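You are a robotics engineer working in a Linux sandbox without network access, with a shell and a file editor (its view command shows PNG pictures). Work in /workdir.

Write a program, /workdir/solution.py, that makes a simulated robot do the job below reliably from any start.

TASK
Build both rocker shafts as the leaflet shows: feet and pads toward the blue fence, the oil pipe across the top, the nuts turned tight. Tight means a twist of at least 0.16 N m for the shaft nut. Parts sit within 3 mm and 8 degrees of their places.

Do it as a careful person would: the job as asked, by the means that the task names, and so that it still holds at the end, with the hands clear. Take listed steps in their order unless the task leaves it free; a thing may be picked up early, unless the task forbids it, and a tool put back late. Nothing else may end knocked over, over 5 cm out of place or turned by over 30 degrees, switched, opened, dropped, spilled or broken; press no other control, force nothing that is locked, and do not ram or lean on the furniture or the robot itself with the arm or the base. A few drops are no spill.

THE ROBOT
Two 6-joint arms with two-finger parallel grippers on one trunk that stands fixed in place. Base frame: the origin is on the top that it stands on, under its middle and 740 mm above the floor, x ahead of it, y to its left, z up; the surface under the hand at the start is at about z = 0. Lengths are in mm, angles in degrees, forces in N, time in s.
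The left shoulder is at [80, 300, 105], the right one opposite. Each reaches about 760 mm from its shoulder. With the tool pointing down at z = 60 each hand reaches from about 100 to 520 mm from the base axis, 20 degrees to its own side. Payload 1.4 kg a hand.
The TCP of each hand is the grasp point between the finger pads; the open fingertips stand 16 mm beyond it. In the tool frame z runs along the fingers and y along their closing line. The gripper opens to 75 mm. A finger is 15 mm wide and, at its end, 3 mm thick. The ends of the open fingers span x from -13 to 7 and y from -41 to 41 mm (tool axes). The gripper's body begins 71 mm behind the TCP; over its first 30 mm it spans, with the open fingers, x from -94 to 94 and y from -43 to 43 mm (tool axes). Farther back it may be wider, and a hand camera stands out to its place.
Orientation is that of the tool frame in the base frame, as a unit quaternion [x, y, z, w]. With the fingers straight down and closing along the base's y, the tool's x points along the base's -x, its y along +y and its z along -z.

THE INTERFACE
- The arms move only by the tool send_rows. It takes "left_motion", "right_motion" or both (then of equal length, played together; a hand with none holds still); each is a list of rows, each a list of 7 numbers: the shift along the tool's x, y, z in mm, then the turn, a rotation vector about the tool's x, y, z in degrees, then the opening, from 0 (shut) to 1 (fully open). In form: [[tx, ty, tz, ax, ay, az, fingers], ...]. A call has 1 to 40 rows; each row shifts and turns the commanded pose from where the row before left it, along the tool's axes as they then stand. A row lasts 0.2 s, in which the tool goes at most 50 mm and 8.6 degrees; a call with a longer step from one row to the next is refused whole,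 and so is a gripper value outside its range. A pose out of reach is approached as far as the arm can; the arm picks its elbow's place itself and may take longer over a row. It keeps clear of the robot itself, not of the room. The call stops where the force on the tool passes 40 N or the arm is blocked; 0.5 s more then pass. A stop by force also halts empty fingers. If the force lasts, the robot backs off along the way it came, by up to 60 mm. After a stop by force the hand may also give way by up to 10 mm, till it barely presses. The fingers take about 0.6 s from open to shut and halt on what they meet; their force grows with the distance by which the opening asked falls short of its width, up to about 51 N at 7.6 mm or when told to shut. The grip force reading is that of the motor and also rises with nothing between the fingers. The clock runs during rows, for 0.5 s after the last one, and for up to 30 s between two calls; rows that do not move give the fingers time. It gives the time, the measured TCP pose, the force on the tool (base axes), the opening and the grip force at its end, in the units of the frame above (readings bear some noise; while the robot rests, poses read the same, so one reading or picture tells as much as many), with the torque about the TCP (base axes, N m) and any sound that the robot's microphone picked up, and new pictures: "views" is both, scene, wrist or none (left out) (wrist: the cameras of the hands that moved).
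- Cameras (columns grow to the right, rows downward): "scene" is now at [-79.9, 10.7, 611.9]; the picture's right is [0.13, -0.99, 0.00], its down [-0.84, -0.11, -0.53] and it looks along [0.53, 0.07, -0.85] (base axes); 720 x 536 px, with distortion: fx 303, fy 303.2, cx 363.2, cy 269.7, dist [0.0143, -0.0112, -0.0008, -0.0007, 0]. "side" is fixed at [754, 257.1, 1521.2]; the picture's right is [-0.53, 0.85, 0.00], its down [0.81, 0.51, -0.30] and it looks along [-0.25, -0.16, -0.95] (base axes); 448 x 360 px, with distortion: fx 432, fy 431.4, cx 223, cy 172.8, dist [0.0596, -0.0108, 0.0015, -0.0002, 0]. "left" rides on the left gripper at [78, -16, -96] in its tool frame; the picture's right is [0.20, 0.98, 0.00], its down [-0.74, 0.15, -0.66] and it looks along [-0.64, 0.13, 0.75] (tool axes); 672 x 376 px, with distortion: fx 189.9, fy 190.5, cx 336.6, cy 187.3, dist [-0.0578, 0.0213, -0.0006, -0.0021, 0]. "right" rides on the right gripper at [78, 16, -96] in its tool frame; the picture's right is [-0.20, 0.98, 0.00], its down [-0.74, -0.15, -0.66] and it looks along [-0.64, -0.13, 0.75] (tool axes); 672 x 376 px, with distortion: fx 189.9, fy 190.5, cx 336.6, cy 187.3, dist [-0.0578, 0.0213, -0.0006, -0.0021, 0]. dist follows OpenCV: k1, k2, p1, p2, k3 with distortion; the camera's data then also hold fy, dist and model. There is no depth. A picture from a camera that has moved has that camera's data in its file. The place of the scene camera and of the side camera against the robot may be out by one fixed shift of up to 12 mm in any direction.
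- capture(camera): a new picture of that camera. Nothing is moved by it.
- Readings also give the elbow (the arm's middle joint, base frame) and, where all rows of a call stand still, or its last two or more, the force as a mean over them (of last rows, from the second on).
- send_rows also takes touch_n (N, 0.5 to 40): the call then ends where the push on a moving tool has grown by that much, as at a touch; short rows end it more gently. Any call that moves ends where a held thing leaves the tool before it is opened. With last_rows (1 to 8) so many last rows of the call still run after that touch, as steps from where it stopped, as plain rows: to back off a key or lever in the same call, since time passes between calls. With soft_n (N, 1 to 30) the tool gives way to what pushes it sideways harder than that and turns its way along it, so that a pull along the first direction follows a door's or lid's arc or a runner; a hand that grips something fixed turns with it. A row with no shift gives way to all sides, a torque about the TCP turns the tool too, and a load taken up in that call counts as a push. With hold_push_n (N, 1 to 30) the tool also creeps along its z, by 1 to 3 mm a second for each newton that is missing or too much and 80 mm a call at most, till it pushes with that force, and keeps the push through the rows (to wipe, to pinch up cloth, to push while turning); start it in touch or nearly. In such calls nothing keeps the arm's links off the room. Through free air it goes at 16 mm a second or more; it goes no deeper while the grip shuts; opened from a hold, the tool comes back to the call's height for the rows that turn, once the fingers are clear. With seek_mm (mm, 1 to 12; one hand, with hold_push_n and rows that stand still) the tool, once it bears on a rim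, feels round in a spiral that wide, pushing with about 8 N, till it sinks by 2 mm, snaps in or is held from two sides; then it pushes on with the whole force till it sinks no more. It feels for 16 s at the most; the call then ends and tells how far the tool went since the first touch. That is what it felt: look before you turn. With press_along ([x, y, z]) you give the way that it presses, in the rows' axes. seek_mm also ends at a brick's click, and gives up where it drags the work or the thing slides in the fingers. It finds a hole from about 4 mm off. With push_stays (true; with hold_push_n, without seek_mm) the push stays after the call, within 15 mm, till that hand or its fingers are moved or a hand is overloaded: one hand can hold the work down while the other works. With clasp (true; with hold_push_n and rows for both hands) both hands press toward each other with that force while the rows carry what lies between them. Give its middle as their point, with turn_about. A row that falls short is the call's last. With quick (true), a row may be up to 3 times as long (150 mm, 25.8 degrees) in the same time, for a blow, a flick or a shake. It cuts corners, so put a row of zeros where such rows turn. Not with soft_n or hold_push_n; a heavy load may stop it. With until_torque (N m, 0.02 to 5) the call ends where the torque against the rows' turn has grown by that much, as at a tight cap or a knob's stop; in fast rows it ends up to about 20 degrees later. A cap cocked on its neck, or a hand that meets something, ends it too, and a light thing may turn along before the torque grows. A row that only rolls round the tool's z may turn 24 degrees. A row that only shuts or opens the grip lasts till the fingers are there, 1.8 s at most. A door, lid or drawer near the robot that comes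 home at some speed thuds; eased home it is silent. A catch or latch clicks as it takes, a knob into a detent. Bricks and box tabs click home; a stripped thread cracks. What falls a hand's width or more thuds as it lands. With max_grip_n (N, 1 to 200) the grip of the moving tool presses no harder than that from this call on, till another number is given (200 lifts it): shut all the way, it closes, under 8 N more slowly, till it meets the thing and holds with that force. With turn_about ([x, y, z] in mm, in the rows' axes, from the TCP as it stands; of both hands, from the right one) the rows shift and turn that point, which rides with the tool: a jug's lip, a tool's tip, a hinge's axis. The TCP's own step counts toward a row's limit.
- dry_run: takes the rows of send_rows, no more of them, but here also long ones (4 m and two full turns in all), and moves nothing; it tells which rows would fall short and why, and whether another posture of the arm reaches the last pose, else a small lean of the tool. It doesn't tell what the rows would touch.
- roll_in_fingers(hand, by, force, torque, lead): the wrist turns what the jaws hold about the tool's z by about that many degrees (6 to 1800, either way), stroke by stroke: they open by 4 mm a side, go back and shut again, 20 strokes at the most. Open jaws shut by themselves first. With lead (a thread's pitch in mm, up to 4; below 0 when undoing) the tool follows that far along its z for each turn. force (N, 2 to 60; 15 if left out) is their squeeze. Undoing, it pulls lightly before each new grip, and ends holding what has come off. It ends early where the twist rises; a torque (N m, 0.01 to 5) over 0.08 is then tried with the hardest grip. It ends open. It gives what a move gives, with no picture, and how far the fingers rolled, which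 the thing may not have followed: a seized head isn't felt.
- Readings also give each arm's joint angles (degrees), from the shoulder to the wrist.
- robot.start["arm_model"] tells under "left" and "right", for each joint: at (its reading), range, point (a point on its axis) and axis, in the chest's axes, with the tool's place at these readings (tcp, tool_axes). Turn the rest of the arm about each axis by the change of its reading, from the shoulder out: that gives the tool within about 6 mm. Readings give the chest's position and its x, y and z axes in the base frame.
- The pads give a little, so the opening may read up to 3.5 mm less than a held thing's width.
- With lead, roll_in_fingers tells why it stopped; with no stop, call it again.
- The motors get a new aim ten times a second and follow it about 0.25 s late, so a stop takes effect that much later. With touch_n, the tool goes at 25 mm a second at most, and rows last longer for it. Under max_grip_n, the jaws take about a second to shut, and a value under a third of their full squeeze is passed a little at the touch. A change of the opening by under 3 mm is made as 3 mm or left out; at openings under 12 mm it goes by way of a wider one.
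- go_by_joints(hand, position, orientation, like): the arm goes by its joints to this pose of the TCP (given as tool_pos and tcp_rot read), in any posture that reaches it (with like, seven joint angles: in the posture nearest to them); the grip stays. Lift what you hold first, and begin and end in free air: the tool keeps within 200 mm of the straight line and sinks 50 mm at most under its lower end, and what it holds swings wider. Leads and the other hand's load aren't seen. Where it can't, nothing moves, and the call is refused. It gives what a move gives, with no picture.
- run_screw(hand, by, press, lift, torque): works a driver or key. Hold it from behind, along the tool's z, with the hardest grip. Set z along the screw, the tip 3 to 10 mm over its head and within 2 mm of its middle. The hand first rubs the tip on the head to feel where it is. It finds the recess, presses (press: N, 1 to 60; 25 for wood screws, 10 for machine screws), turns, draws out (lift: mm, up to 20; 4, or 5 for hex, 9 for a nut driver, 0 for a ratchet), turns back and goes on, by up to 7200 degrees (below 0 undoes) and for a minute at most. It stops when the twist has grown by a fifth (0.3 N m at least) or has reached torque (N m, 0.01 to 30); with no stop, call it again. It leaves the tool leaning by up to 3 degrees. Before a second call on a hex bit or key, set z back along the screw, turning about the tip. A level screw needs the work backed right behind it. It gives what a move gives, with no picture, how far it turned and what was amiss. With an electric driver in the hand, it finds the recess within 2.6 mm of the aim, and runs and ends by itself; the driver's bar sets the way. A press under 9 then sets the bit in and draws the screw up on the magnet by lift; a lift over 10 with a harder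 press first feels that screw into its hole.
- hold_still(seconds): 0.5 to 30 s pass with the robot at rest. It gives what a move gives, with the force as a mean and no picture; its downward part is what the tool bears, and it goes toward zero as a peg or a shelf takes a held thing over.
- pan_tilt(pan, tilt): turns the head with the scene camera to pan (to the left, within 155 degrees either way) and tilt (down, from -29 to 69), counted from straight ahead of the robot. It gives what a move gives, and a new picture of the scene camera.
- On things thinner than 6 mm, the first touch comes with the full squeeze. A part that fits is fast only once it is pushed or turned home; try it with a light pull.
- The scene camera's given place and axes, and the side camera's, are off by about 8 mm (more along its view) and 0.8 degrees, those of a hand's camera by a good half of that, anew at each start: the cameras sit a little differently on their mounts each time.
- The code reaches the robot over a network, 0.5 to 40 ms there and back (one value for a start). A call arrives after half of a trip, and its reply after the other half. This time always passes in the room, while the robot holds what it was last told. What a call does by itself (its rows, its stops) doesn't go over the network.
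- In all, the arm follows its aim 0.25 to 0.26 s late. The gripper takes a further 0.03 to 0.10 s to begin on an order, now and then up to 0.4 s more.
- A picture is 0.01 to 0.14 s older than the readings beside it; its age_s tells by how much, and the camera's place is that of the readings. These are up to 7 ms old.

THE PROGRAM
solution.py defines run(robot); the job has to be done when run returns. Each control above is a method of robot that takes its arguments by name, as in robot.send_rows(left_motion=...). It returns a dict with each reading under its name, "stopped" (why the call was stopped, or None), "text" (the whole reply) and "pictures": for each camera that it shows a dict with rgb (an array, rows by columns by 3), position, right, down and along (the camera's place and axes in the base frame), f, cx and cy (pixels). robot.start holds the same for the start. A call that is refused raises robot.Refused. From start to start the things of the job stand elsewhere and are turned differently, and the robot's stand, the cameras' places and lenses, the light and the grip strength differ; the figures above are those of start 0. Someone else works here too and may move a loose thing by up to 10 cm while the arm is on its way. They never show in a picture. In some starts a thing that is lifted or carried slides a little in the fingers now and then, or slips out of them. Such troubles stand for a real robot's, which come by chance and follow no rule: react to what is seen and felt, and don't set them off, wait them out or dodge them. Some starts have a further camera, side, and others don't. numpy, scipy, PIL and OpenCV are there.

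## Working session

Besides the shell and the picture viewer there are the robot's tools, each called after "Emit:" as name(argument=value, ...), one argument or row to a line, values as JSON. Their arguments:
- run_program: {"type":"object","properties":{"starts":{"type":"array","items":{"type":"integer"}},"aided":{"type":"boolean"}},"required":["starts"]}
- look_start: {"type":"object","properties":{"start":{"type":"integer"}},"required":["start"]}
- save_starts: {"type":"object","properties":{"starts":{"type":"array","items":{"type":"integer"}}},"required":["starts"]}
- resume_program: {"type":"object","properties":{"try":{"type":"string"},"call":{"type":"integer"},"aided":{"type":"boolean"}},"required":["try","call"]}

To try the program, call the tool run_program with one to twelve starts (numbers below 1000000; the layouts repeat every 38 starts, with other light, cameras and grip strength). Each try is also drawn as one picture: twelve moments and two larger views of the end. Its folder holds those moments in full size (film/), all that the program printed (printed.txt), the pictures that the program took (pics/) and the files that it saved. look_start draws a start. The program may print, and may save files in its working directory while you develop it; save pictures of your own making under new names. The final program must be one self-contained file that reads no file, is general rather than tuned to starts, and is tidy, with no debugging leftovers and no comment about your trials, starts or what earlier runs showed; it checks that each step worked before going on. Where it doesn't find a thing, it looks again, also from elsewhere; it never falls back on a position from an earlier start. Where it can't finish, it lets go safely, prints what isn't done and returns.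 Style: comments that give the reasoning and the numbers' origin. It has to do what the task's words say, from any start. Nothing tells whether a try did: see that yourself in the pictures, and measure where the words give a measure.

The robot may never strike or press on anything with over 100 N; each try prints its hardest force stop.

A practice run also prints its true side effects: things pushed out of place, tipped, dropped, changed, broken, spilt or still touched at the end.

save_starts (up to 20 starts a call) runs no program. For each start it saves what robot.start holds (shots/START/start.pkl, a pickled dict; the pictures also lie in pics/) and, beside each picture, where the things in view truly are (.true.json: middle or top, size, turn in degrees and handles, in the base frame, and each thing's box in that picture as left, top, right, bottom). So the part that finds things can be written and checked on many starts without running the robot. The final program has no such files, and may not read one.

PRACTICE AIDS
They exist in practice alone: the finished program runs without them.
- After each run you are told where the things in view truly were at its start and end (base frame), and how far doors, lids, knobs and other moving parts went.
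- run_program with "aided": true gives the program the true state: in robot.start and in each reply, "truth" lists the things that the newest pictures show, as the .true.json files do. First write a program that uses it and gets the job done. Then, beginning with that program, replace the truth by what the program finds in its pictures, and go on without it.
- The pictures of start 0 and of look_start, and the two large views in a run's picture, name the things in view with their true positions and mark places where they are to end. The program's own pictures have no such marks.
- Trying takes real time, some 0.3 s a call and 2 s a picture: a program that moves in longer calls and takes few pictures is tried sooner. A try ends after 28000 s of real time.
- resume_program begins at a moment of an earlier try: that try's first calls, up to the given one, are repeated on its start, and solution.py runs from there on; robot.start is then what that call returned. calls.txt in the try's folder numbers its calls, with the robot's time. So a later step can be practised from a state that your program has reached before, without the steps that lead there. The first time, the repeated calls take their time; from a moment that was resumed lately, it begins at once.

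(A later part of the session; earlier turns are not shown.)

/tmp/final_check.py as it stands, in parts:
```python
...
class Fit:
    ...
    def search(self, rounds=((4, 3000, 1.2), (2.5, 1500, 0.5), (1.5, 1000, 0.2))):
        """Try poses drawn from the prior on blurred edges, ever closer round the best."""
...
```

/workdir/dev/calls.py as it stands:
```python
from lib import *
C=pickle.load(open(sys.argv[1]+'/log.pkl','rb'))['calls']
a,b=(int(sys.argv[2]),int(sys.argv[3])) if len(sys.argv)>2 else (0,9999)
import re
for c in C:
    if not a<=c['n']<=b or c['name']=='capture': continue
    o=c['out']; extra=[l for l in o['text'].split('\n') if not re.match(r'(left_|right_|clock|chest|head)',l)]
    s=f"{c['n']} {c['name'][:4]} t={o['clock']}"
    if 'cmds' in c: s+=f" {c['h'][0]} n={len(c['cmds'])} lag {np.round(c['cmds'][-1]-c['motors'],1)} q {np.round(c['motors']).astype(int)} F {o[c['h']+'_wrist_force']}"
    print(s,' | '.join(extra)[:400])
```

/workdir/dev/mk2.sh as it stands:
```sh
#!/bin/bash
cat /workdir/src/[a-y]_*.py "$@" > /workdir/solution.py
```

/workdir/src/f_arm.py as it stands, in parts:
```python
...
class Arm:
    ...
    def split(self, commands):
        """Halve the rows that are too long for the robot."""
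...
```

Emit:
run_program(
  starts=[510,515,517,518,519,520,522,524,525,526,527,513],
)

```text
start 510: the program ran to its end; ended at 2204 s after 925 calls; force stops 0; side effects: none; picture: runs/044_start510/film.png
truly, at the start (base frame, mm): shaft pedestal middle [151.0, 28.0, 11.0], turned 58.0 degrees; thrust washer middle [450.0, -127.0, 14.0], turned -90.0 degrees; inlet rocker middle [369.0, 247.0, 8.0], turned -26.0 degrees; spacer sleeve middle [195.0, -49.0, 12.0], turned 163.0 degrees; inlet rocker middle [444.0, 464.0, 8.0], turned -169.0 degrees; thrust washer middle [450.0, -189.0, 14.0], turned -90.0 degrees; shaft pedestal middle [559.0, -191.0, 11.0], turned 147.0 degrees; shaft pedestal middle [494.0, 77.0, 11.0], turned -174.0 degrees; thrust washer middle [450.0, -251.0, 14.0], turned -90.0 degrees; exhaust rocker middle [343.0, 362.0, 8.0], turned 117.0 degrees; spacer sleeve middle [307.0, -151.0, 12.0], turned 151.0 degrees; exhaust rocker middle [180.0, 270.0, 8.0], turned 54.0 degrees; thrust washer middle [450.0, -313.0, 14.0], turned -90.0 degrees; shaft pedestal middle [526.0, -17.0, 11.0], turned -79.0 degrees; oil pipe middle [274.0, 165.0, 12.0], turned 92.0 degrees; shaft nut middle [465.0, 237.0, 8.0], turned 58.0 degrees
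truly, at the end (base frame, mm): shaft pedestal middle [366.0, -15.0, 51.0], turned -90.0 degrees; thrust washer middle [360.0, -15.0, 124.0], turned -60.0 degrees; inlet rocker middle [361.0, 123.0, 74.0], turned -90.0 degrees; spacer sleeve middle [360.0, -15.0, 94.0], turned 133.0 degrees; inlet rocker middle [361.0, 124.0, 114.0], turned -89.0 degrees; thrust washer middle [360.0, 115.0, 124.0], turned -45.0 degrees; shaft pedestal middle [366.0, 115.0, 137.0], turned -91.0 degrees; shaft pedestal middle [366.0, 115.0, 51.0], turned -90.0 degrees; thrust washer middle [360.0, -15.0, 64.0], turned -75.0 degrees; exhaust rocker middle [361.0, -11.0, 74.0], turned -91.0 degrees; spacer sleeve middle [360.0, 115.0, 94.0], turned -134.0 degrees; exhaust rocker middle [361.0, -11.0, 114.0], turned -93.0 degrees; thrust washer middle [360.0, 115.0, 64.0], turned -46.0 degrees; shaft pedestal middle [366.0, -15.0, 137.0], turned -88.0 degrees; oil pipe middle [360.0, 50.0, 161.0], turned 89.0 degrees; shaft nut middle [360.0, 115.0, 166.0], turned 41.0 degrees
A nut is tight, at 0.45 N m.
A nut is tight, at 0.50 N m.

start 515: the program ran to its end; ended at 2239 s after 919 calls; force stops 0; side effects: none; picture: runs/044_start515/film.png
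truly, at the start (base frame, mm): shaft pedestal middle [422.0, -403.0, 11.0], turned 142.0 degrees; thrust washer middle [450.0, -127.0, 14.0], turned -90.0 degrees; inlet rocker middle [147.0, 183.0, 8.0], turned 174.0 degrees; spacer sleeve middle [640.0, -234.0, 12.0], turned -44.0 degrees; inlet rocker middle [278.0, 194.0, 8.0], turned -154.0 degrees; thrust washer middle [450.0, -189.0, 14.0], turned -90.0 degrees; shaft pedestal middle [194.0, -36.0, 11.0], turned 130.0 degrees; shaft pedestal middle [272.0, -248.0, 11.0], turned 157.0 degrees; thrust washer middle [450.0, -251.0, 14.0], turned -90.0 degrees; exhaust rocker middle [324.0, 445.0, 8.0], turned 20.0 degrees; spacer sleeve middle [519.0, -283.0, 12.0], turned -64.0 degrees; exhaust rocker middle [280.0, 317.0, 8.0], turned 123.0 degrees; thrust washer middle [450.0, -313.0, 14.0], turned -90.0 degrees; shaft pedestal middle [524.0, -71.0, 11.0], turned 113.0 degrees; oil pipe middle [461.0, 157.0, 12.0], turned -71.0 degrees; shaft nut middle [501.0, 11.0, 8.0], turned 36.0 degrees
truly, at the end (base frame, mm): shaft pedestal middle [366.0, 115.0, 137.0], turned -89.0 degrees; thrust washer middle [360.0, -15.0, 64.0], turned -165.0 degrees; inlet rocker middle [361.0, 124.0, 114.0], turned -89.0 degrees; spacer sleeve middle [360.0, 115.0, 94.0], turned -14.0 degrees; inlet rocker middle [361.0, 123.0, 74.0], turned -89.0 degrees; thrust washer middle [360.0, 115.0, 124.0], turned -45.0 degrees; shaft pedestal middle [366.0, 115.0, 51.0], turned -88.0 degrees; shaft pedestal middle [366.0, -15.0, 51.0], turned -90.0 degrees; thrust washer middle [360.0, -15.0, 124.0], turned -45.0 degrees; exhaust rocker middle [361.0, -11.0, 74.0], turned -90.0 degrees; spacer sleeve middle [360.0, -15.0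, 94.0], turned -49.0 degrees; exhaust rocker middle [361.0, -10.0, 114.0], turned -90.0 degrees; thrust washer middle [360.0, 115.0, 64.0], turned -45.0 degrees; shaft pedestal middle [366.0, -15.0, 137.0], turned -91.0 degrees; oil pipe middle [360.0, 50.0, 161.0], turned -90.0 degrees; shaft nut middle [360.0, -15.0, 166.0], turned -17.0 degrees
Trying again, as the left arm was stopped: stopped in row 29 (left hand): the held thing left the tool; the commanded pose is now the measured one.
A nut is tight, at 0.45 N m.
A nut is tight, at 0.48 N m.

start 517: the program ran to its end; ended at 2402 s after 983 calls; force stops 0; side effects: none; picture: runs/044_start517/film.png
truly, at the start (base frame, mm): shaft pedestal middle [296.0, -436.0, 11.0], turned 56.0 degrees; thrust washer middle [450.0, -327.0, 14.0], turned -90.0 degrees; inlet rocker middle [182.0, 134.0, 8.0], turned 110.0 degrees; spacer sleeve middle [205.0, -192.0, 12.0], turned 126.0 degrees; inlet rocker middle [111.0, -124.0, 8.0], turned 136.0 degrees; thrust washer middle [450.0, -389.0, 14.0], turned -90.0 degrees; shaft pedestal middle [487.0, -234.0, 11.0], turned 80.0 degrees; shaft pedestal middle [640.0, -262.0, 11.0], turned 46.0 degrees; thrust washer middle [450.0, -451.0, 14.0], turned -90.0 degrees; exhaust rocker middle [346.0, 283.0, 8.0], turned 36.0 degrees; spacer sleeve middle [570.0, -582.0, 12.0], turned 143.0 degrees; exhaust rocker middle [325.0, 128.0, 8.0], turned 45.0 degrees; thrust washer middle [450.0, -513.0, 14.0], turned -90.0 degrees; shaft pedestal middle [209.0, -285.0, 11.0], turned 132.0 degrees; oil pipe middle [119.0, -464.0, 12.0], turned 94.0 degrees; shaft nut middle [520.0, -138.0, 8.0], turned 77.0 degrees
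truly, at the end (base frame, mm): shaft pedestal middle [366.0, -85.0, 51.0], turned -89.0 degrees; thrust washer middle [360.0, -85.0, 124.0], turned -60.0 degrees; inlet rocker middle [361.0, -77.0, 74.0], turned -90.0 degrees; spacer sleeve middle [360.0, -215.0, 94.0], turned -103.0 degrees; inlet rocker middle [362.0, -77.0, 114.0], turned -91.0 degrees; thrust washer middle [360.0, -85.0, 64.0], turned -76.0 degrees; shaft pedestal middle [366.0, -85.0, 137.0], turned -89.0 degrees; shaft pedestal middle [366.0, -215.0, 51.0], turned -90.0 degrees; thrust washer middle [360.0, -215.0, 64.0], turned -82.0 degrees; exhaust rocker middle [361.0, -211.0, 114.0], turned -93.0 degrees; spacer sleeve middle [360.0, -85.0, 94.0], turned 172.0 degrees; exhaust rocker middle [361.0, -211.0, 74.0], turned -91.0 degrees; thrust washer middle [360.0, -215.0, 124.0], turned -46.0 degrees; shaft pedestal middle [366.0, -215.0, 137.0], turned -89.0 degrees; oil pipe middle [360.0, -150.0, 161.0], turned 90.0 degrees; shaft nut middle [360.0, -85.0, 166.0], turned -21.0 degrees
A nut is tight, at 0.55 N m.
A nut is tight, at 0.43 N m.

start 518: the program ran to its end; ended at 2382 s after 1004 calls; force stops 0; side effects: none; picture: runs/044_start518/film.png
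truly, at the start (base frame, mm): shaft pedestal middle [209.0, 5.0, 11.0], turned 21.0 degrees; thrust washer middle [450.0, -27.0, 14.0], turned -90.0 degrees; inlet rocker middle [536.0, 239.0, 8.0], turned 121.0 degrees; spacer sleeve middle [361.0, -225.0, 12.0], turned 42.0 degrees; inlet rocker middle [554.0, 96.0, 8.0], turned 18.0 degrees; thrust washer middle [450.0, -89.0, 14.0], turned -90.0 degrees; shaft pedestal middle [646.0, -12.0, 11.0], turned -107.0 degrees; shaft pedestal middle [165.0, -166.0, 11.0], turned 106.0 degrees; thrust washer middle [450.0, -151.0, 14.0], turned -90.0 degrees; exhaust rocker middle [154.0, 512.0, 8.0], turned -90.0 degrees; spacer sleeve middle [168.0, -98.0, 12.0], turned -30.0 degrees; exhaust rocker middle [353.0, 556.0, 8.0], turned -150.0 degrees; thrust washer middle [450.0, -213.0, 14.0], turned -90.0 degrees; shaft pedestal middle [531.0, -51.0, 11.0], turned 110.0 degrees; oil pipe middle [226.0, 283.0, 12.0], turned 86.0 degrees; shaft nut middle [217.0, 470.0, 8.0], turned 166.0 degrees
truly, at the end (base frame, mm): shaft pedestal middle [366.0, 85.0, 51.0], turned -89.0 degrees; thrust washer middle [360.0, 215.0, 64.0], turned -105.0 degrees; inlet rocker middle [361.0, 223.0, 114.0], turned -90.0 degrees; spacer sleeve middle [360.0, 85.0, 94.0], turned 41.0 degrees; inlet rocker middle [361.0, 223.0, 74.0], turned -87.0 degrees; thrust washer middle [360.0, 85.0, 64.0], turned -104.0 degrees; shaft pedestal middle [367.0, 85.0, 137.0], turned -90.0 degrees; shaft pedestal middle [366.0, 215.0, 51.0], turned -90.0 degrees; thrust washer middle [360.0, 215.0, 124.0], turned -76.0 degrees; exhaust rocker middle [361.0, 89.0, 114.0], turned -89.0 degrees; spacer sleeve middle [360.0, 215.0, 94.0], turned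 -45.0 degrees; exhaust rocker middle [361.0, 89.0, 74.0], turned -90.0 degrees; thrust washer middle [360.0, 85.0, 124.0], turned -45.0 degrees; shaft pedestal middle [366.0, 215.0, 137.0], turned -91.0 degrees; oil pipe middle [359.0, 150.0, 161.0], turned 90.0 degrees; shaft nut middle [360.0, 215.0, 166.0], turned 33.0 degrees
A nut is tight, at 0.43 N m.
A nut is tight, at 0.57 N m.

start 519: the program ran to its end; ended at 2179 s after 945 calls; force stops 0; side effects: none; picture: runs/044_start519/film.png
truly, at the start (base frame, mm): shaft pedestal middle [511.0, -14.0, 11.0], turned 149.0 degrees; thrust washer middle [450.0, -127.0, 14.0], turned -90.0 degrees; inlet rocker middle [129.0, 123.0, 8.0], turned -177.0 degrees; spacer sleeve middle [374.0, -166.0, 12.0], turned 127.0 degrees; inlet rocker middle [441.0, 269.0, 8.0], turned -74.0 degrees; thrust washer middle [450.0, -189.0, 14.0], turned -90.0 degrees; shaft pedestal middle [71.0, -83.0, 11.0], turned 81.0 degrees; shaft pedestal middle [534.0, -380.0, 11.0], turned 44.0 degrees; thrust washer middle [450.0, -251.0, 14.0], turned -90.0 degrees; exhaust rocker middle [330.0, 321.0, 8.0], turned 113.0 degrees; spacer sleeve middle [603.0, -56.0, 12.0], turned -31.0 degrees; exhaust rocker middle [195.0, 283.0, 8.0], turned 96.0 degrees; thrust washer middle [450.0, -313.0, 14.0], turned -90.0 degrees; shaft pedestal middle [353.0, -343.0, 11.0], turned -66.0 degrees; oil pipe middle [180.0, -60.0, 12.0], turned -135.0 degrees; shaft nut middle [257.0, 103.0, 8.0], turned 141.0 degrees
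truly, at the end (base frame, mm): shaft pedestal middle [366.0, -15.0, 137.0], turned -89.0 degrees; thrust washer middle [360.0, 115.0, 64.0], turned -60.0 degrees; inlet rocker middle [361.0, 123.0, 114.0], turned -90.0 degrees; spacer sleeve middle [360.0, 115.0, 94.0], turned 139.0 degrees; inlet rocker middle [361.0, 123.0, 74.0], turned -90.0 degrees; thrust washer middle [360.0, -15.0, 64.0], turned -75.0 degrees; shaft pedestal middle [366.0, 115.0, 51.0], turned -90.0 degrees; shaft pedestal middle [366.0, 115.0, 137.0], turned -91.0 degrees; thrust washer middle [360.0, 115.0, 124.0], turned -45.0 degrees; exhaust rocker middle [361.0, -11.0, 74.0], turned -90.0 degrees; spacer sleeve middle [360.0, -15.0, 94.0], turned -52.0 degrees; exhaust rocker middle [361.0, -11.0, 114.0], turned -92.0 degrees; thrust washer middle [360.0, -15.0, 124.0], turned -45.0 degrees; shaft pedestal middle [366.0, -15.0, 51.0], turned -90.0 degrees; oil pipe middle [359.0, 50.0, 161.0], turned -90.0 degrees; shaft nut middle [360.0, 115.0, 166.0], turned 162.0 degrees
A nut is tight, at 0.43 N m.
A nut is tight, at 0.46 N m.

start 520: the program ran to its end; ended at 4626 s after 1482 calls; force stops 0; side effects: none; picture: runs/044_start520/film.png
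truly, at the start (base frame, mm): shaft pedestal middle [322.0, -247.0, 11.0], turned 34.0 degrees; thrust washer middle [400.0, -77.0, 14.0], turned -90.0 degrees; inlet rocker middle [161.0, 398.0, 8.0], turned -26.0 degrees; spacer sleeve middle [219.0, -1.0, 12.0], turned -148.0 degrees; inlet rocker middle [301.0, 348.0, 8.0], turned -106.0 degrees; thrust washer middle [400.0, -139.0, 14.0], turned -90.0 degrees; shaft pedestal middle [437.0, 49.0, 11.0], turned 168.0 degrees; shaft pedestal middle [477.0, -60.0, 11.0], turned -73.0 degrees; thrust washer middle [400.0, -201.0, 14.0], turned -90.0 degrees; exhaust rocker middle [256.0, 505.0, 8.0], turned 3.0 degrees; spacer sleeve middle [134.0, -225.0, 12.0], turned 42.0 degrees; exhaust rocker middle [411.0, 311.0, 8.0], turned 140.0 degrees; thrust washer middle [400.0, -263.0, 14.0], turned -90.0 degrees; shaft pedestal middle [165.0, -100.0, 11.0], turned -23.0 degrees; oil pipe middle [153.0, 178.0, 12.0], turned -171.0 degrees; shaft nut middle [236.0, 272.0, 8.0], turned 177.0 degrees
truly, at the end (base frame, mm): shaft pedestal middle [316.0, 165.0, 51.0], turned -90.0 degrees; thrust washer middle [310.0, 165.0, 64.0], turned -142.0 degrees; inlet rocker middle [311.0, 173.0, 114.0], turned -90.0 degrees; spacer sleeve middle [310.0, 165.0, 94.0], turned 138.0 degrees; inlet rocker middle [311.0, 173.0, 74.0], turned -90.0 degrees; thrust washer middle [310.0, 35.0, 64.0], turned -105.0 degrees; shaft pedestal middle [316.0, 35.0, 137.0], turned 92.0 degrees; shaft pedestal middle [316.0, 165.0, 137.0], turned -89.0 degrees; thrust washer middle [310.0, 165.0, 124.0], turned -45.0 degrees; exhaust rocker middle [311.0, 39.0, 74.0], turned -89.0 degrees; spacer sleeve middle [310.0, 35.0, 94.0],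 turned 111.0 degrees; exhaust rocker middle [311.0, 39.0, 114.0], turned -93.0 degrees; thrust washer middle [310.0, 35.0, 124.0], turned -45.0 degrees; shaft pedestal middle [316.0, 35.0, 51.0], turned -90.0 degrees; oil pipe middle [310.0, 100.0, 161.0], turned 89.0 degrees; shaft nut middle [310.0, 35.0, 166.0], turned 105.0 degrees
Trying again, as the left arm was stopped: stopped in row 17 (left hand): the held thing left the tool; the commanded pose is now the measured one.
Trying again, as the pedestal isn't where it was.
Trying again, as the pedestal isn't where it was.
Trying again, as the pedestal isn't where it was.
Trying again, as the pedestal isn't where it was.
A nut is tight, at 0.49 N m.
A nut is tight, at 0.41 N m.

start 522: the program ran to its end; ended at 3045 s after 1173 calls; force stops 0; side effects: none; picture: runs/044_start522/film.png
truly, at the start (base frame, mm): shaft pedestal middle [443.0, -400.0, 11.0], turned -111.0 degrees; thrust washer middle [450.0, -77.0, 14.0], turned -90.0 degrees; inlet rocker middle [90.0, 139.0, 8.0], turned 114.0 degrees; spacer sleeve middle [517.0, -126.0, 12.0], turned -101.0 degrees; inlet rocker middle [397.0, 354.0, 8.0], turned 56.0 degrees; thrust washer middle [450.0, -139.0, 14.0], turned -90.0 degrees; shaft pedestal middle [671.0, -209.0, 11.0], turned 95.0 degrees; shaft pedestal middle [265.0, -10.0, 11.0], turned 143.0 degrees; thrust washer middle [450.0, -201.0, 14.0], turned -90.0 degrees; exhaust rocker middle [222.0, 311.0, 8.0], turned 175.0 degrees; spacer sleeve middle [118.0, -95.0, 12.0], turned 3.0 degrees; exhaust rocker middle [254.0, 542.0, 8.0], turned 56.0 degrees; thrust washer middle [450.0, -263.0, 14.0], turned -90.0 degrees; shaft pedestal middle [272.0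, -186.0, 11.0], turned -26.0 degrees; oil pipe middle [277.0, -99.0, 12.0], turned 18.0 degrees; shaft nut middle [179.0, 240.0, 8.0], turned -60.0 degrees
truly, at the end (base frame, mm): shaft pedestal middle [366.0, 165.0, 137.0], turned -89.0 degrees; thrust washer middle [360.0, 165.0, 64.0], turned -166.0 degrees; inlet rocker middle [361.0, 173.0, 114.0], turned -90.0 degrees; spacer sleeve middle [360.0, 35.0, 94.0], turned -15.0 degrees; inlet rocker middle [361.0, 173.0, 74.0], turned -90.0 degrees; thrust washer middle [360.0, 165.0, 124.0], turned -150.0 degrees; shaft pedestal middle [366.0, 35.0, 137.0], turned -91.0 degrees; shaft pedestal middle [366.0, 165.0, 51.0], turned -89.0 degrees; thrust washer middle [360.0, 35.0, 124.0], turned -105.0 degrees; exhaust rocker middle [361.0, 40.0, 114.0], turned -89.0 degrees; spacer sleeve middle [360.0, 165.0, 94.0], turned 152.0 degrees; exhaust rocker middle [361.0, 39.0, 74.0], turned -91.0 degrees; thrust washer middle [360.0, 35.0, 64.0], turned -30.0 degrees; shaft pedestal middle [366.0, 35.0, 51.0], turned -90.0 degrees; oil pipe middle [360.0, 100.0, 161.0], turned -91.0 degrees; shaft nut middle [360.0, 35.0, 166.0], turned -81.0 degrees
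Trying again, as the pedestal doesn't sit in the fingers as it should.
Trying again, as the right arm was stopped: stopped in row 8 (right hand): the held thing left the tool; the commanded pose is now the measured one.
Trying again, as the right arm was stopped: stopped in row 8 (right hand): the held thing left the tool; the commanded pose is now the measured one.
A nut is tight, at 0.49 N m.
A nut is tight, at 0.38 N m.

start 524: the program ran to its end; ended at 2256 s after 937 calls; force stops 0; side effects: none; picture: runs/044_start524/film.png
truly, at the start (base frame, mm): shaft pedestal middle [348.0, -284.0, 11.0], turned -132.0 degrees; thrust washer middle [450.0, -227.0, 14.0], turned -90.0 degrees; inlet rocker middle [158.0, 148.0, 8.0], turned -131.0 degrees; spacer sleeve middle [209.0, -113.0, 12.0], turned -173.0 degrees; inlet rocker middle [213.0, 5.0, 8.0], turned -6.0 degrees; thrust washer middle [450.0, -289.0, 14.0], turned -90.0 degrees; shaft pedestal middle [504.0, 14.0, 11.0], turned -91.0 degrees; shaft pedestal middle [281.0, -526.0, 11.0], turned -114.0 degrees; thrust washer middle [450.0, -351.0, 14.0], turned -90.0 degrees; exhaust rocker middle [310.0, 312.0, 8.0], turned 148.0 degrees; spacer sleeve middle [578.0, -357.0, 12.0], turned 61.0 degrees; exhaust rocker middle [324.0, 153.0, 8.0], turned -154.0 degrees; thrust washer middle [450.0, -413.0, 14.0], turned -90.0 degrees; shaft pedestal middle [242.0, -427.0, 11.0], turned 55.0 degrees; oil pipe middle [205.0, -233.0, 12.0], turned 60.0 degrees; shaft nut middle [477.0, 209.0, 8.0], turned -139.0 degrees
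truly, at the end (base frame, mm): shaft pedestal middle [366.0, 15.0, 51.0], turned -90.0 degrees; thrust washer middle [360.0, -115.0, 124.0], turned -63.0 degrees; inlet rocker middle [361.0, 23.0, 114.0], turned -92.0 degrees; spacer sleeve middle [360.0, -115.0, 94.0], turned -123.0 degrees; inlet rocker middle [361.0, 23.0, 74.0], turned -90.0 degrees; thrust washer middle [360.0, -115.0, 64.0], turned -79.0 degrees; shaft pedestal middle [366.0, -115.0, 137.0], turned -88.0 degrees; shaft pedestal middle [366.0, -115.0, 51.0], turned -91.0 degrees; thrust washer middle [360.0, 15.0, 64.0], turned -75.0 degrees; exhaust rocker middle [361.0, -111.0, 114.0], turned -92.0 degrees; spacer sleeve middle [360.0, 15.0, 94.0], turned 75.0 degrees; exhaust rocker middle [361.0, -111.0, 74.0], turned -93.0 degrees; thrust washer middle [360.0, 15.0, 124.0], turned -45.0 degrees; shaft pedestal middle [366.0, 15.0, 137.0], turned -89.0 degrees; oil pipe middle [359.0, -49.0, 161.0], turned 90.0 degrees; shaft nut middle [360.0, 15.0, 166.0], turned 161.0 degrees
Trying again, as the fingers missed the pedestal.
A nut is tight, at 0.43 N m.
A nut is tight, at 0.44 N m.

start 525: the program ran to its end; ended at 2266 s after 933 calls; force stops 0; side effects: none; picture: runs/044_start525/film.png
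truly, at the start (base frame, mm): shaft pedestal middle [268.0, -115.0, 11.0], turned 18.0 degrees; thrust washer middle [450.0, -27.0, 14.0], turned -90.0 degrees; inlet rocker middle [142.0, 424.0, 8.0], turned 38.0 degrees; spacer sleeve middle [581.0, -171.0, 12.0], turned 110.0 degrees; inlet rocker middle [352.0, 431.0, 8.0], turned -112.0 degrees; thrust washer middle [450.0, -89.0, 14.0], turned -90.0 degrees; shaft pedestal middle [258.0, 153.0, 11.0], turned -89.0 degrees; shaft pedestal middle [162.0, 97.0, 11.0], turned 14.0 degrees; thrust washer middle [450.0, -151.0, 14.0], turned -90.0 degrees; exhaust rocker middle [195.0, 581.0, 8.0], turned 46.0 degrees; spacer sleeve middle [350.0, -103.0, 12.0], turned -128.0 degrees; exhaust rocker middle [192.0, 303.0, 8.0], turned 110.0 degrees; thrust washer middle [450.0, -213.0, 14.0], turned -90.0 degrees; shaft pedestal middle [351.0, -28.0, 11.0], turned -7.0 degrees; oil pipe middle [566.0, 188.0, 12.0], turned 168.0 degrees; shaft nut middle [350.0, 539.0, 8.0], turned -146.0 degrees
truly, at the end (base frame, mm): shaft pedestal middle [366.0, 85.0, 51.0], turned -91.0 degrees; thrust washer middle [360.0, 215.0, 64.0], turned -108.0 degrees; inlet rocker middle [361.0, 223.0, 114.0], turned -90.0 degrees; spacer sleeve middle [360.0, 85.0, 94.0], turned 101.0 degrees; inlet rocker middle [361.0, 223.0, 74.0], turned -90.0 degrees; thrust washer middle [360.0, 85.0, 64.0], turned -89.0 degrees; shaft pedestal middle [366.0, 215.0, 51.0], turned -89.0 degrees; shaft pedestal middle [366.0, 215.0, 137.0], turned -90.0 degrees; thrust washer middle [360.0, 215.0, 124.0], turned -90.0 degrees; exhaust rocker middle [361.0, 89.0, 74.0], turned -89.0 degrees; spacer sleeve middle [360.0, 215.0, 94.0], turned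 -142.0 degrees; exhaust rocker middle [361.0, 90.0, 114.0], turned -89.0 degrees; thrust washer middle [360.0, 85.0, 124.0], turned -44.0 degrees; shaft pedestal middle [366.0, 85.0, 137.0], turned -90.0 degrees; oil pipe middle [359.0, 150.0, 161.0], turned 90.0 degrees; shaft nut middle [360.0, 215.0, 166.0], turned 163.0 degrees
Trying again, as the right arm was stopped: stopped in row 7 (right hand): the held thing left the tool; the commanded pose is now the measured one.
A nut is tight, at 0.48 N m.
A nut is tight, at 0.49 N m.

start 526: the program ran to its end; ended at 2299 s after 974 calls; force stops 0; side effects: none; picture: runs/044_start526/film.png
truly, at the start (base frame, mm): shaft pedestal middle [310.0, -222.0, 11.0], turned -81.0 degrees; thrust washer middle [450.0, -127.0, 14.0], turned -90.0 degrees; inlet rocker middle [242.0, 488.0, 8.0], turned -85.0 degrees; spacer sleeve middle [163.0, -140.0, 12.0], turned 92.0 degrees; inlet rocker middle [457.0, 361.0, 8.0], turned -125.0 degrees; thrust washer middle [450.0, -189.0, 14.0], turned -90.0 degrees; shaft pedestal middle [153.0, 7.0, 11.0], turned -141.0 degrees; shaft pedestal middle [485.0, -41.0, 11.0], turned -168.0 degrees; thrust washer middle [450.0, -251.0, 14.0], turned -90.0 degrees; exhaust rocker middle [282.0, 319.0, 8.0], turned 142.0 degrees; spacer sleeve middle [347.0, -290.0, 12.0], turned 164.0 degrees; exhaust rocker middle [261.0, 201.0, 8.0], turned -124.0 degrees; thrust washer middle [450.0, -313.0, 14.0], turned -90.0 degrees; shaft pedestal middle [203.0, -340.0, 11.0], turned -40.0 degrees; oil pipe middle [269.0, 36.0, 12.0], turned -86.0 degrees; shaft nut middle [554.0, 53.0, 8.0], turned -134.0 degrees
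truly, at the end (base frame, mm): shaft pedestal middle [366.0, -15.0, 51.0], turned -90.0 degrees; thrust washer middle [360.0, 115.0, 64.0], turned -75.0 degrees; inlet rocker middle [361.0, 123.0, 74.0], turned -91.0 degrees; spacer sleeve middle [360.0, 115.0, 94.0], turned -133.0 degrees; inlet rocker middle [361.0, 124.0, 114.0], turned -90.0 degrees; thrust washer middle [360.0, -15.0, 64.0], turned -75.0 degrees; shaft pedestal middle [366.0, 115.0, 51.0], turned -92.0 degrees; shaft pedestal middle [366.0, 115.0, 137.0], turned -90.0 degrees; thrust washer middle [360.0, 115.0, 124.0], turned -46.0 degrees; exhaust rocker middle [361.0, -10.0, 114.0], turned -89.0 degrees; spacer sleeve middle [360.0, -15.0, 94.0], turned -94.0 degrees; exhaust rocker middle [361.0, -11.0, 74.0], turned -92.0 degrees; thrust washer middle [360.0, -15.0, 124.0], turned -45.0 degrees; shaft pedestal middle [366.0, -15.0, 137.0], turned -91.0 degrees; oil pipe middle [359.0, 49.0, 161.0], turned -90.0 degrees; shaft nut middle [360.0, 115.0, 166.0], turned 39.0 degrees
A nut is tight, at 0.43 N m.
A nut is tight, at 0.60 N m.

start 527: the program ran to its end; ended at 2010 s after 879 calls; force stops 0; side effects: none; picture: runs/044_start527/film.png
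truly, at the start (base frame, mm): shaft pedestal middle [369.0, -276.0, 11.0], turned -168.0 degrees; thrust washer middle [450.0, -177.0, 14.0], turned -90.0 degrees; inlet rocker middle [335.0, 239.0, 8.0], turned -128.0 degrees; spacer sleeve middle [281.0, -115.0, 12.0], turned 99.0 degrees; inlet rocker middle [460.0, 194.0, 8.0], turned -9.0 degrees; thrust washer middle [450.0, -239.0, 14.0], turned -90.0 degrees; shaft pedestal middle [560.0, -151.0, 11.0], turned 144.0 degrees; shaft pedestal middle [217.0, -205.0, 11.0], turned 1.0 degrees; thrust washer middle [450.0, -301.0, 14.0], turned -90.0 degrees; exhaust rocker middle [216.0, 365.0, 8.0], turned -129.0 degrees; spacer sleeve middle [321.0, -206.0, 12.0], turned 80.0 degrees; exhaust rocker middle [387.0, 367.0, 8.0], turned -39.0 degrees; thrust washer middle [450.0, -363.0, 14.0], turned -90.0 degrees; shaft pedestal middle [533.0, -282.0, 11.0], turned -7.0 degrees; oil pipe middle [182.0, 30.0, 12.0], turned -93.0 degrees; shaft nut middle [488.0, 306.0, 8.0], turned 44.0 degrees
truly, at the end (base frame, mm): shaft pedestal middle [366.0, 65.0, 51.0], turned -90.0 degrees; thrust washer middle [360.0, 65.0, 64.0], turned -135.0 degrees; inlet rocker middle [361.0, 74.0, 114.0], turned -90.0 degrees; spacer sleeve middle [360.0, 65.0, 94.0], turned 79.0 degrees; inlet rocker middle [361.0, 73.0, 74.0], turned -90.0 degrees; thrust washer middle [360.0, -65.0, 64.0], turned -75.0 degrees; shaft pedestal middle [366.0, -65.0, 137.0], turned -89.0 degrees; shaft pedestal middle [366.0, 65.0, 137.0], turned -91.0 degrees; thrust washer middle [360.0, 65.0, 124.0], turned -45.0 degrees; exhaust rocker middle [361.0, -60.0, 114.0], turned -89.0 degrees; spacer sleeve middle [360.0, -65.0, 94.0],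 turned 126.0 degrees; exhaust rocker middle [361.0, -61.0, 74.0], turned -91.0 degrees; thrust washer middle [360.0, -65.0, 124.0], turned -45.0 degrees; shaft pedestal middle [366.0, -65.0, 51.0], turned -91.0 degrees; oil pipe middle [359.0, 1.0, 161.0], turned -90.0 degrees; shaft nut middle [360.0, 65.0, 166.0], turned -21.0 degrees
A nut is tight, at 0.45 N m.
A nut is tight, at 0.50 N m.

start 513: the program ran to its end; ended at 4472 s after 1548 calls; force stops 0; side effects: none; picture: runs/044_start513/film.png
truly, at the start (base frame, mm): shaft pedestal middle [483.0, 23.0, 11.0], turned 76.0 degrees; thrust washer middle [370.0, 16.0, 14.0], turned -135.0 degrees; inlet rocker middle [525.0, 393.0, 8.0], turned -23.0 degrees; spacer sleeve middle [135.0, -54.0, 12.0], turned -63.0 degrees; inlet rocker middle [313.0, 273.0, 8.0], turned 73.0 degrees; thrust washer middle [326.0, -28.0, 14.0], turned -135.0 degrees; shaft pedestal middle [110.0, 108.0, 11.0], turned 177.0 degrees; shaft pedestal middle [426.0, -98.0, 11.0], turned -163.0 degrees; thrust washer middle [282.0, -71.0, 14.0], turned -135.0 degrees; exhaust rocker middle [754.0, 337.0, 8.0], turned -90.0 degrees; spacer sleeve middle [91.0, 9.0, 12.0], turned -78.0 degrees; exhaust rocker middle [579.0, 523.0, 8.0], turned -135.0 degrees; thrust washer middle [238.0, -115.0, 14.0], turned -135.0 degrees; shaft pedestal middle [205.0, 314.0, 11.0], turned 83.0 degrees; oil pipe middle [579.0, 120.0, 12.0], turned -126.0 degrees; shaft nut middle [489.0, 113.0, 8.0], turned -155.0 degrees
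truly, at the end (base frame, mm): shaft pedestal middle [390.0, 155.0, 51.0], turned -134.0 degrees; thrust washer middle [477.0, 251.0, 64.0], turned -146.0 degrees; inlet rocker middle [484.0, 256.0, 114.0], turned -135.0 degrees; spacer sleeve middle [477.0, 251.0, 94.0], turned 41.0 degrees; inlet rocker middle [484.0, 256.0, 74.0], turned -135.0 degrees; thrust washer middle [385.0, 159.0, 64.0], turned 150.0 degrees; shaft pedestal middle [481.0, 247.0, 137.0], turned -135.0 degrees; shaft pedestal middle [481.0, 247.0, 51.0], turned -135.0 degrees; thrust washer middle [477.0, 251.0, 124.0], turned 15.0 degrees; exhaust rocker middle [389.0, 161.0, 114.0], turned -136.0 degrees; spacer sleeve middle [386.0, 159.0, 94.0], turned -149.0 degrees; exhaust rocker middle [389.0, 162.0, 74.0], turned -135.0 degrees; thrust washer middle [385.0, 159.0, 124.0], turned 30.0 degrees; shaft pedestal middle [390.0, 155.0, 137.0], turned -135.0 degrees; oil pipe middle [431.0, 205.0, 161.0], turned -135.0 degrees; shaft nut middle [385.0, 159.0, 166.0], turned 58.0 degrees
Trying again, as the left arm was stopped: stopped in row 9 (left hand): the held thing left the tool; the commanded pose is now the measured one.
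Trying again, as no sleeve is in sight.
Trying again, as no sleeve is in sight.
Trying again, as no sleeve is in sight.
A nut is tight, at 0.47 N m.
A nut is tight, at 0.44 N m.
```

```bash
cd /workdir; cp solution.py dev/good_044.py; cp -r src dev/src_044
cd dev; ./mk2.sh h.py e15.py
```

```text
(no output)
```

Emit:
run_program(
  starts=[520,513],
)

```text
start 520: the program ran to its end; ended at 2658 s after 1035 calls; force stops 0; side effects: none; picture: runs/045_start520/film.png
truly, at the start (base frame, mm): shaft pedestal middle [322.0, -247.0, 11.0], turned 34.0 degrees; thrust washer middle [400.0, -77.0, 14.0], turned -90.0 degrees; inlet rocker middle [161.0, 398.0, 8.0], turned -26.0 degrees; spacer sleeve middle [219.0, -1.0, 12.0], turned -148.0 degrees; inlet rocker middle [301.0, 348.0, 8.0], turned -106.0 degrees; thrust washer middle [400.0, -139.0, 14.0], turned -90.0 degrees; shaft pedestal middle [437.0, 49.0, 11.0], turned 168.0 degrees; shaft pedestal middle [477.0, -60.0, 11.0], turned -73.0 degrees; thrust washer middle [400.0, -201.0, 14.0], turned -90.0 degrees; exhaust rocker middle [256.0, 505.0, 8.0], turned 3.0 degrees; spacer sleeve middle [134.0, -225.0, 12.0], turned 42.0 degrees; exhaust rocker middle [411.0, 311.0, 8.0], turned 140.0 degrees; thrust washer middle [400.0, -263.0, 14.0], turned -90.0 degrees; shaft pedestal middle [165.0, -100.0, 11.0], turned -23.0 degrees; oil pipe middle [153.0, 178.0, 12.0], turned -171.0 degrees; shaft nut middle [236.0, 272.0, 8.0], turned 177.0 degrees
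truly, at the end (base frame, mm): shaft pedestal middle [316.0, 165.0, 137.0], turned -89.0 degrees; thrust washer middle [310.0, 165.0, 64.0], turned -90.0 degrees; inlet rocker middle [311.0, 173.0, 114.0], turned -89.0 degrees; spacer sleeve middle [310.0, 165.0, 94.0], turned -25.0 degrees; inlet rocker middle [311.0, 173.0, 74.0], turned -90.0 degrees; thrust washer middle [310.0, 35.0, 64.0], turned -135.0 degrees; shaft pedestal middle [316.0, 165.0, 51.0], turned -90.0 degrees; shaft pedestal middle [316.0, 35.0, 51.0], turned -89.0 degrees; thrust washer middle [310.0, 165.0, 124.0], turned -45.0 degrees; exhaust rocker middle [311.0, 39.0, 74.0], turned -89.0 degrees; spacer sleeve middle [310.0, 35.0, 94.0], turned -96.0 degrees; exhaust rocker middle [311.0, 39.0, 114.0], turned -92.0 degrees; thrust washer middle [310.0, 35.0, 124.0], turned -45.0 degrees; shaft pedestal middle [316.0, 35.0, 137.0], turned -90.0 degrees; oil pipe middle [310.0, 101.0, 161.0], turned -91.0 degrees; shaft nut middle [310.0, 35.0, 166.0], turned 102.0 degrees
Trying again, as the left arm was stopped: stopped in row 5 (left hand): the held thing left the tool; the commanded pose is now the measured one.
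Trying again, as the sleeve isn't where it was.
Trying again, as the left arm was stopped: stopped in row 9 (left hand): the held thing left the tool; the commanded pose is now the measured one.
A nut is tight, at 0.43 N m.
A nut is tight, at 0.56 N m.

start 513: the program ran to its end; ended at 2397 s after 1030 calls; force stops 1, the hardest at 40 N; side effects: none; picture: runs/045_start513/film.png
truly, at the start (base frame, mm): shaft pedestal middle [483.0, 23.0, 11.0], turned 76.0 degrees; thrust washer middle [370.0, 16.0, 14.0], turned -135.0 degrees; inlet rocker middle [525.0, 393.0, 8.0], turned -23.0 degrees; spacer sleeve middle [135.0, -54.0, 12.0], turned -63.0 degrees; inlet rocker middle [313.0, 273.0, 8.0], turned 73.0 degrees; thrust washer middle [326.0, -28.0, 14.0], turned -135.0 degrees; shaft pedestal middle [110.0, 108.0, 11.0], turned 177.0 degrees; shaft pedestal middle [426.0, -98.0, 11.0], turned -163.0 degrees; thrust washer middle [282.0, -71.0, 14.0], turned -135.0 degrees; exhaust rocker middle [754.0, 337.0, 8.0], turned -90.0 degrees; spacer sleeve middle [91.0, 9.0, 12.0], turned -78.0 degrees; exhaust rocker middle [579.0, 523.0, 8.0], turned -135.0 degrees; thrust washer middle [238.0, -115.0, 14.0], turned -135.0 degrees; shaft pedestal middle [205.0, 314.0, 11.0], turned 83.0 degrees; oil pipe middle [579.0, 120.0, 12.0], turned -126.0 degrees; shaft nut middle [489.0, 113.0, 8.0], turned -155.0 degrees
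truly, at the end (base frame, mm): shaft pedestal middle [481.0, 247.0, 51.0], turned -136.0 degrees; thrust washer middle [385.0, 159.0, 124.0], turned -46.0 degrees; inlet rocker middle [484.0, 256.0, 74.0], turned -137.0 degrees; spacer sleeve middle [477.0, 251.0, 94.0], turned 43.0 degrees; inlet rocker middle [484.0, 256.0, 114.0], turned -135.0 degrees; thrust washer middle [386.0, 159.0, 64.0], turned 135.0 degrees; shaft pedestal middle [390.0, 155.0, 51.0], turned -134.0 degrees; shaft pedestal middle [389.0, 155.0, 137.0], turned -136.0 degrees; thrust washer middle [477.0, 251.0, 124.0], turned 0.0 degrees; exhaust rocker middle [389.0, 161.0, 114.0], turned -136.0 degrees; spacer sleeve middle [386.0, 159.0, 94.0], turned -6.0 degrees; exhaust rocker middle [389.0, 161.0, 74.0], turned -135.0 degrees; thrust washer middle [477.0, 251.0, 64.0], turned -45.0 degrees; shaft pedestal middle [482.0, 247.0, 137.0], turned -135.0 degrees; oil pipe middle [431.0, 206.0, 161.0], turned -135.0 degrees; shaft nut middle [385.0, 159.0, 166.0], turned 175.0 degrees
A nut is tight, at 0.50 N m.
A nut is tight, at 0.46 N m.
```

```bash
cd /workdir/runs; grep -B5 -A4 "STOP.*force" 045_start513/notes.txt | cut -c1-170; ls 044_start520 ; ls 044_start520/pics | wc -l; ls 044_start520/pics | sed -n '1,4p;200,204p'; head -3 044_start520/calls.txt | cut -c1-200; for s in 520 513; do echo == $s; grep -n "pan_tilt" 044_start$s/calls.txt | cut -c1-50 | awk 'NR%5==3'; done
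```

```text
 389 p91  SNAP 389 9 clock [910.0]
 389 p91  plan exhaust rocker [None]
 389 p91    shift 3.08 left [775.4 334.7] lean 0.00 DRAG [-0.5  0.6 -0.7] [-2.3 -6.2 32.1] [-87.   49.3  -0. ]
 392 p92    see exhaust rocker [-0.1  0.1 -0.1  0.   0.   0.   0.1 -0.5 -1.4] 0.81 colour 0.00
 395 p93    see exhaust rocker [ 0.5 -1.2  0.1  0.1  0.1  0.   3.8  0.4 -0.6] 0.74 colour False
 399 p93  STOP stopped (left hand): the force on the tool passed its limit at 40 N (the readings are from after the stop); the commanded pose is now the measured one
 399 p93    grasp off [ -0.5 -12.9  -5.6   3.    0.3  -1.4]
 400 p93    dragged [-82.   45.    7.4] [8.4 0.2 0. ]
 402 p93  lookout left 0.90 440.01
 405 p94    fixture [0. 0. 0. 0. 0. 0.] 0.00 0
calls.txt
film
film.png
pics
printed.txt
solution.py
796
000_left.json
000_left.png
000_right.json
000_right.png
1197_left.png
1201_left.json
1201_left.png
1209_left.json
1209_left.png
1 1.8 s pan_tilt
2 4.3 s pan_tilt
3 5.1 s go_by_joints
== 520
7:7 15.2 s pan_tilt
86:86 298.1 s pan_tilt
193:193 770.7 s pan_tilt
785:785 2464.4 s pan_tilt
874:874 2864.6 s pan_tilt
962:962 3258.1 s pan_tilt
== 513
7:7 14.7 s pan_tilt
329:329 959.2 s pan_tilt
519:519 1523.4 s pan_tilt
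650:650 2062.6 s pan_tilt
773:773 2544.3 s pan_tilt
```

```bash
cd /workdir/dev; export OMP_NUM_THREADS=1; python calls.py ../runs/045_start513 393 401 | cut -c1-140; cat > cm.py <<'EOF'
"""Montage of a clean run's hand pictures: run first last step cols scale."""
import sys,glob,cv2,numpy as np,re
run,a,b,step,cols,sc=sys.argv[1],*map(int,sys.argv[2:6]),float(sys.argv[6])
fs=sorted((int(re.search(r'/(\d+)_',f.split('pics')[1]).group(1)),f) for f in glob.glob('/workdir/runs/%s/pics/*.png'%run))
fs=[(n,f) for n,f in fs if a<=n<=b][::step]; out=[]
for n,f in fs:
    im=cv2.resize(cv2.imread(f),(int(672*sc),int(376*sc)),interpolation=cv2.INTER_AREA); cv2.putText(im,'%d %s'%(n,f.split('_')[-1][0]),(3,14),0,0.5,(0,255,255),1); out.append(im)
out+=[0*out[0]]*(-len(out)%cols)
cv2.imwrite('/workdir/v/m.png',np.vstack([np.hstack(out[i:i+cols]) for i in range(0,len(out),cols)])); print([n for n,_ in fs])
EOF
python cm.py 044_start520 60 200 2 5 0.42
```

```text
393 send t=926.4 l n=12 lag [ 0.3  1.8 -1.6  1.3  0.7  0.5] q [ 6 65 36 30 26 75] F [-13.0, -2.2, -1.3] left joints allow a turn about the t
394 send t=927.6 l n=3 lag [ 0.2  2.4 -2.8  2.   0.8  0.4] q [ 6 66 35 31 26 75] F [-12.5, -2.8, -0.6] left joints allow a turn about the to
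396 send t=928.9 l n=3 lag [ 0.2  3.3 -1.4  5.2  0.7 -0. ] q [ 6 70 25 33 26 76] F [-8.9, -1.4, 2.7] left joints allow a turn about the tool
397 send t=930.2 l n=3 lag [ 0.2  2.7  0.1  6.6  0.3 -1.1] q [ 6 71 27 35 27 76] F [6.4, 0.4, 6.3] left joints allow a turn about the tool's
398 send t=931.5 l n=3 lag [ 0.   1.7 -3.1  4.4 -0.8 -1. ] q [ 7 67 29 38 27 75] F [-39.1, -5.8, -5.9] left joints allow a turn about the to
399 go_b t=932.3 stops so far: 1, the hardest at 40 N | stopped (left hand): the force on the tool passed its limit at 40 N (the readings ar
400 send t=938.7 l n=29 lag [ 0.6 -1.3  0.3  1.1 -0.5  0.3] q [13 44 80 14 32 82] F [8.4, 0.2, 0.0] left joints allow a turn about the tool'
401 go_b t=939.4 stops so far: 1, the hardest at 40 N
[61, 66, 74, 79, 85, 96, 109, 116, 122, 128, 133, 138, 143, 152, 158, 162, 169, 173, 178, 185, 189, 194]
```

View /workdir/v/m.png

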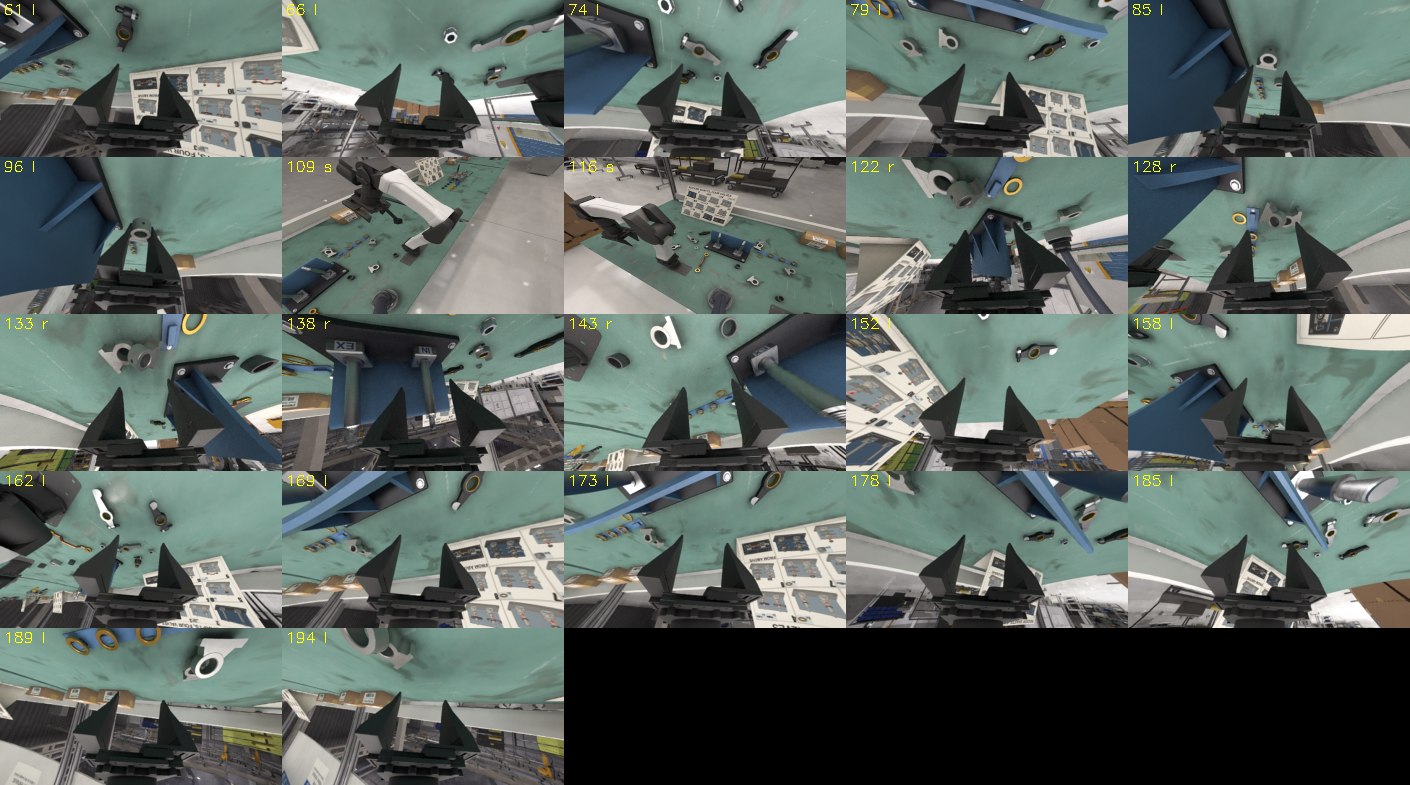

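```bash
cd /workdir/dev; export OMP_NUM_THREADS=1; cat > q_tmp.py <<'EOF'
import glob,re
for run in ('044_start520','044_start513'):
    fs=sorted((int(re.search(r'/(\d+)_',f.split('pics')[1]).group(1)),f.split('_')[-1][0]) for f in glob.glob('/workdir/runs/%s/pics/*.png'%run))
    s=[i for i,(n,c) in enumerate(fs) if c=='s' and fs[i-1][1]!='s']
    print(run,[[n for n,c in fs[i-2:i+1]] for i in s])
EOF
python q_tmp.py; rm q_tmp.py
```

```text
044_start520 [[0, 0, 0], [88, 96, 108], [213, 219, 230], [826, 832, 842], [918, 924, 933], [1010, 1013, 1023]]
044_start513 [[0, 0, 0], [358, 360, 372], [557, 559, 570], [694, 697, 706], [821, 823, 832]]
```

```bash
cd /workdir/dev; export OMP_NUM_THREADS=1; cat > q_tmp.py <<'EOF'
import glob,re,cv2,numpy as np
def get(run):
    return sorted((int(re.search(r'/(\d+)_',f.split('pics')[1]).group(1)),f) for f in glob.glob('/workdir/runs/%s/pics/*.png'%run))
out=[]
fs=get('044_start520')
for n in (213,219,826,832,918,924,1010,1013):
    f=dict(fs)[n]; im=cv2.imread(f)[0:300,170:510]; cv2.putText(im,str(n),(3,14),0,0.5,(0,255,255),1); out.append(im)
cv2.imwrite('/workdir/v/m.png',np.vstack([np.hstack(out[i:i+4]) for i in (0,4)]))
EOF
python q_tmp.py; rm q_tmp.py; cp ../v/m.png ../v/m2.png; python cm.py 044_start513 345 410 1 5 0.42
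```

```text
[354, 358, 360, 372, 373, 378, 379, 380, 384, 386, 389, 391, 394, 397, 409]
```

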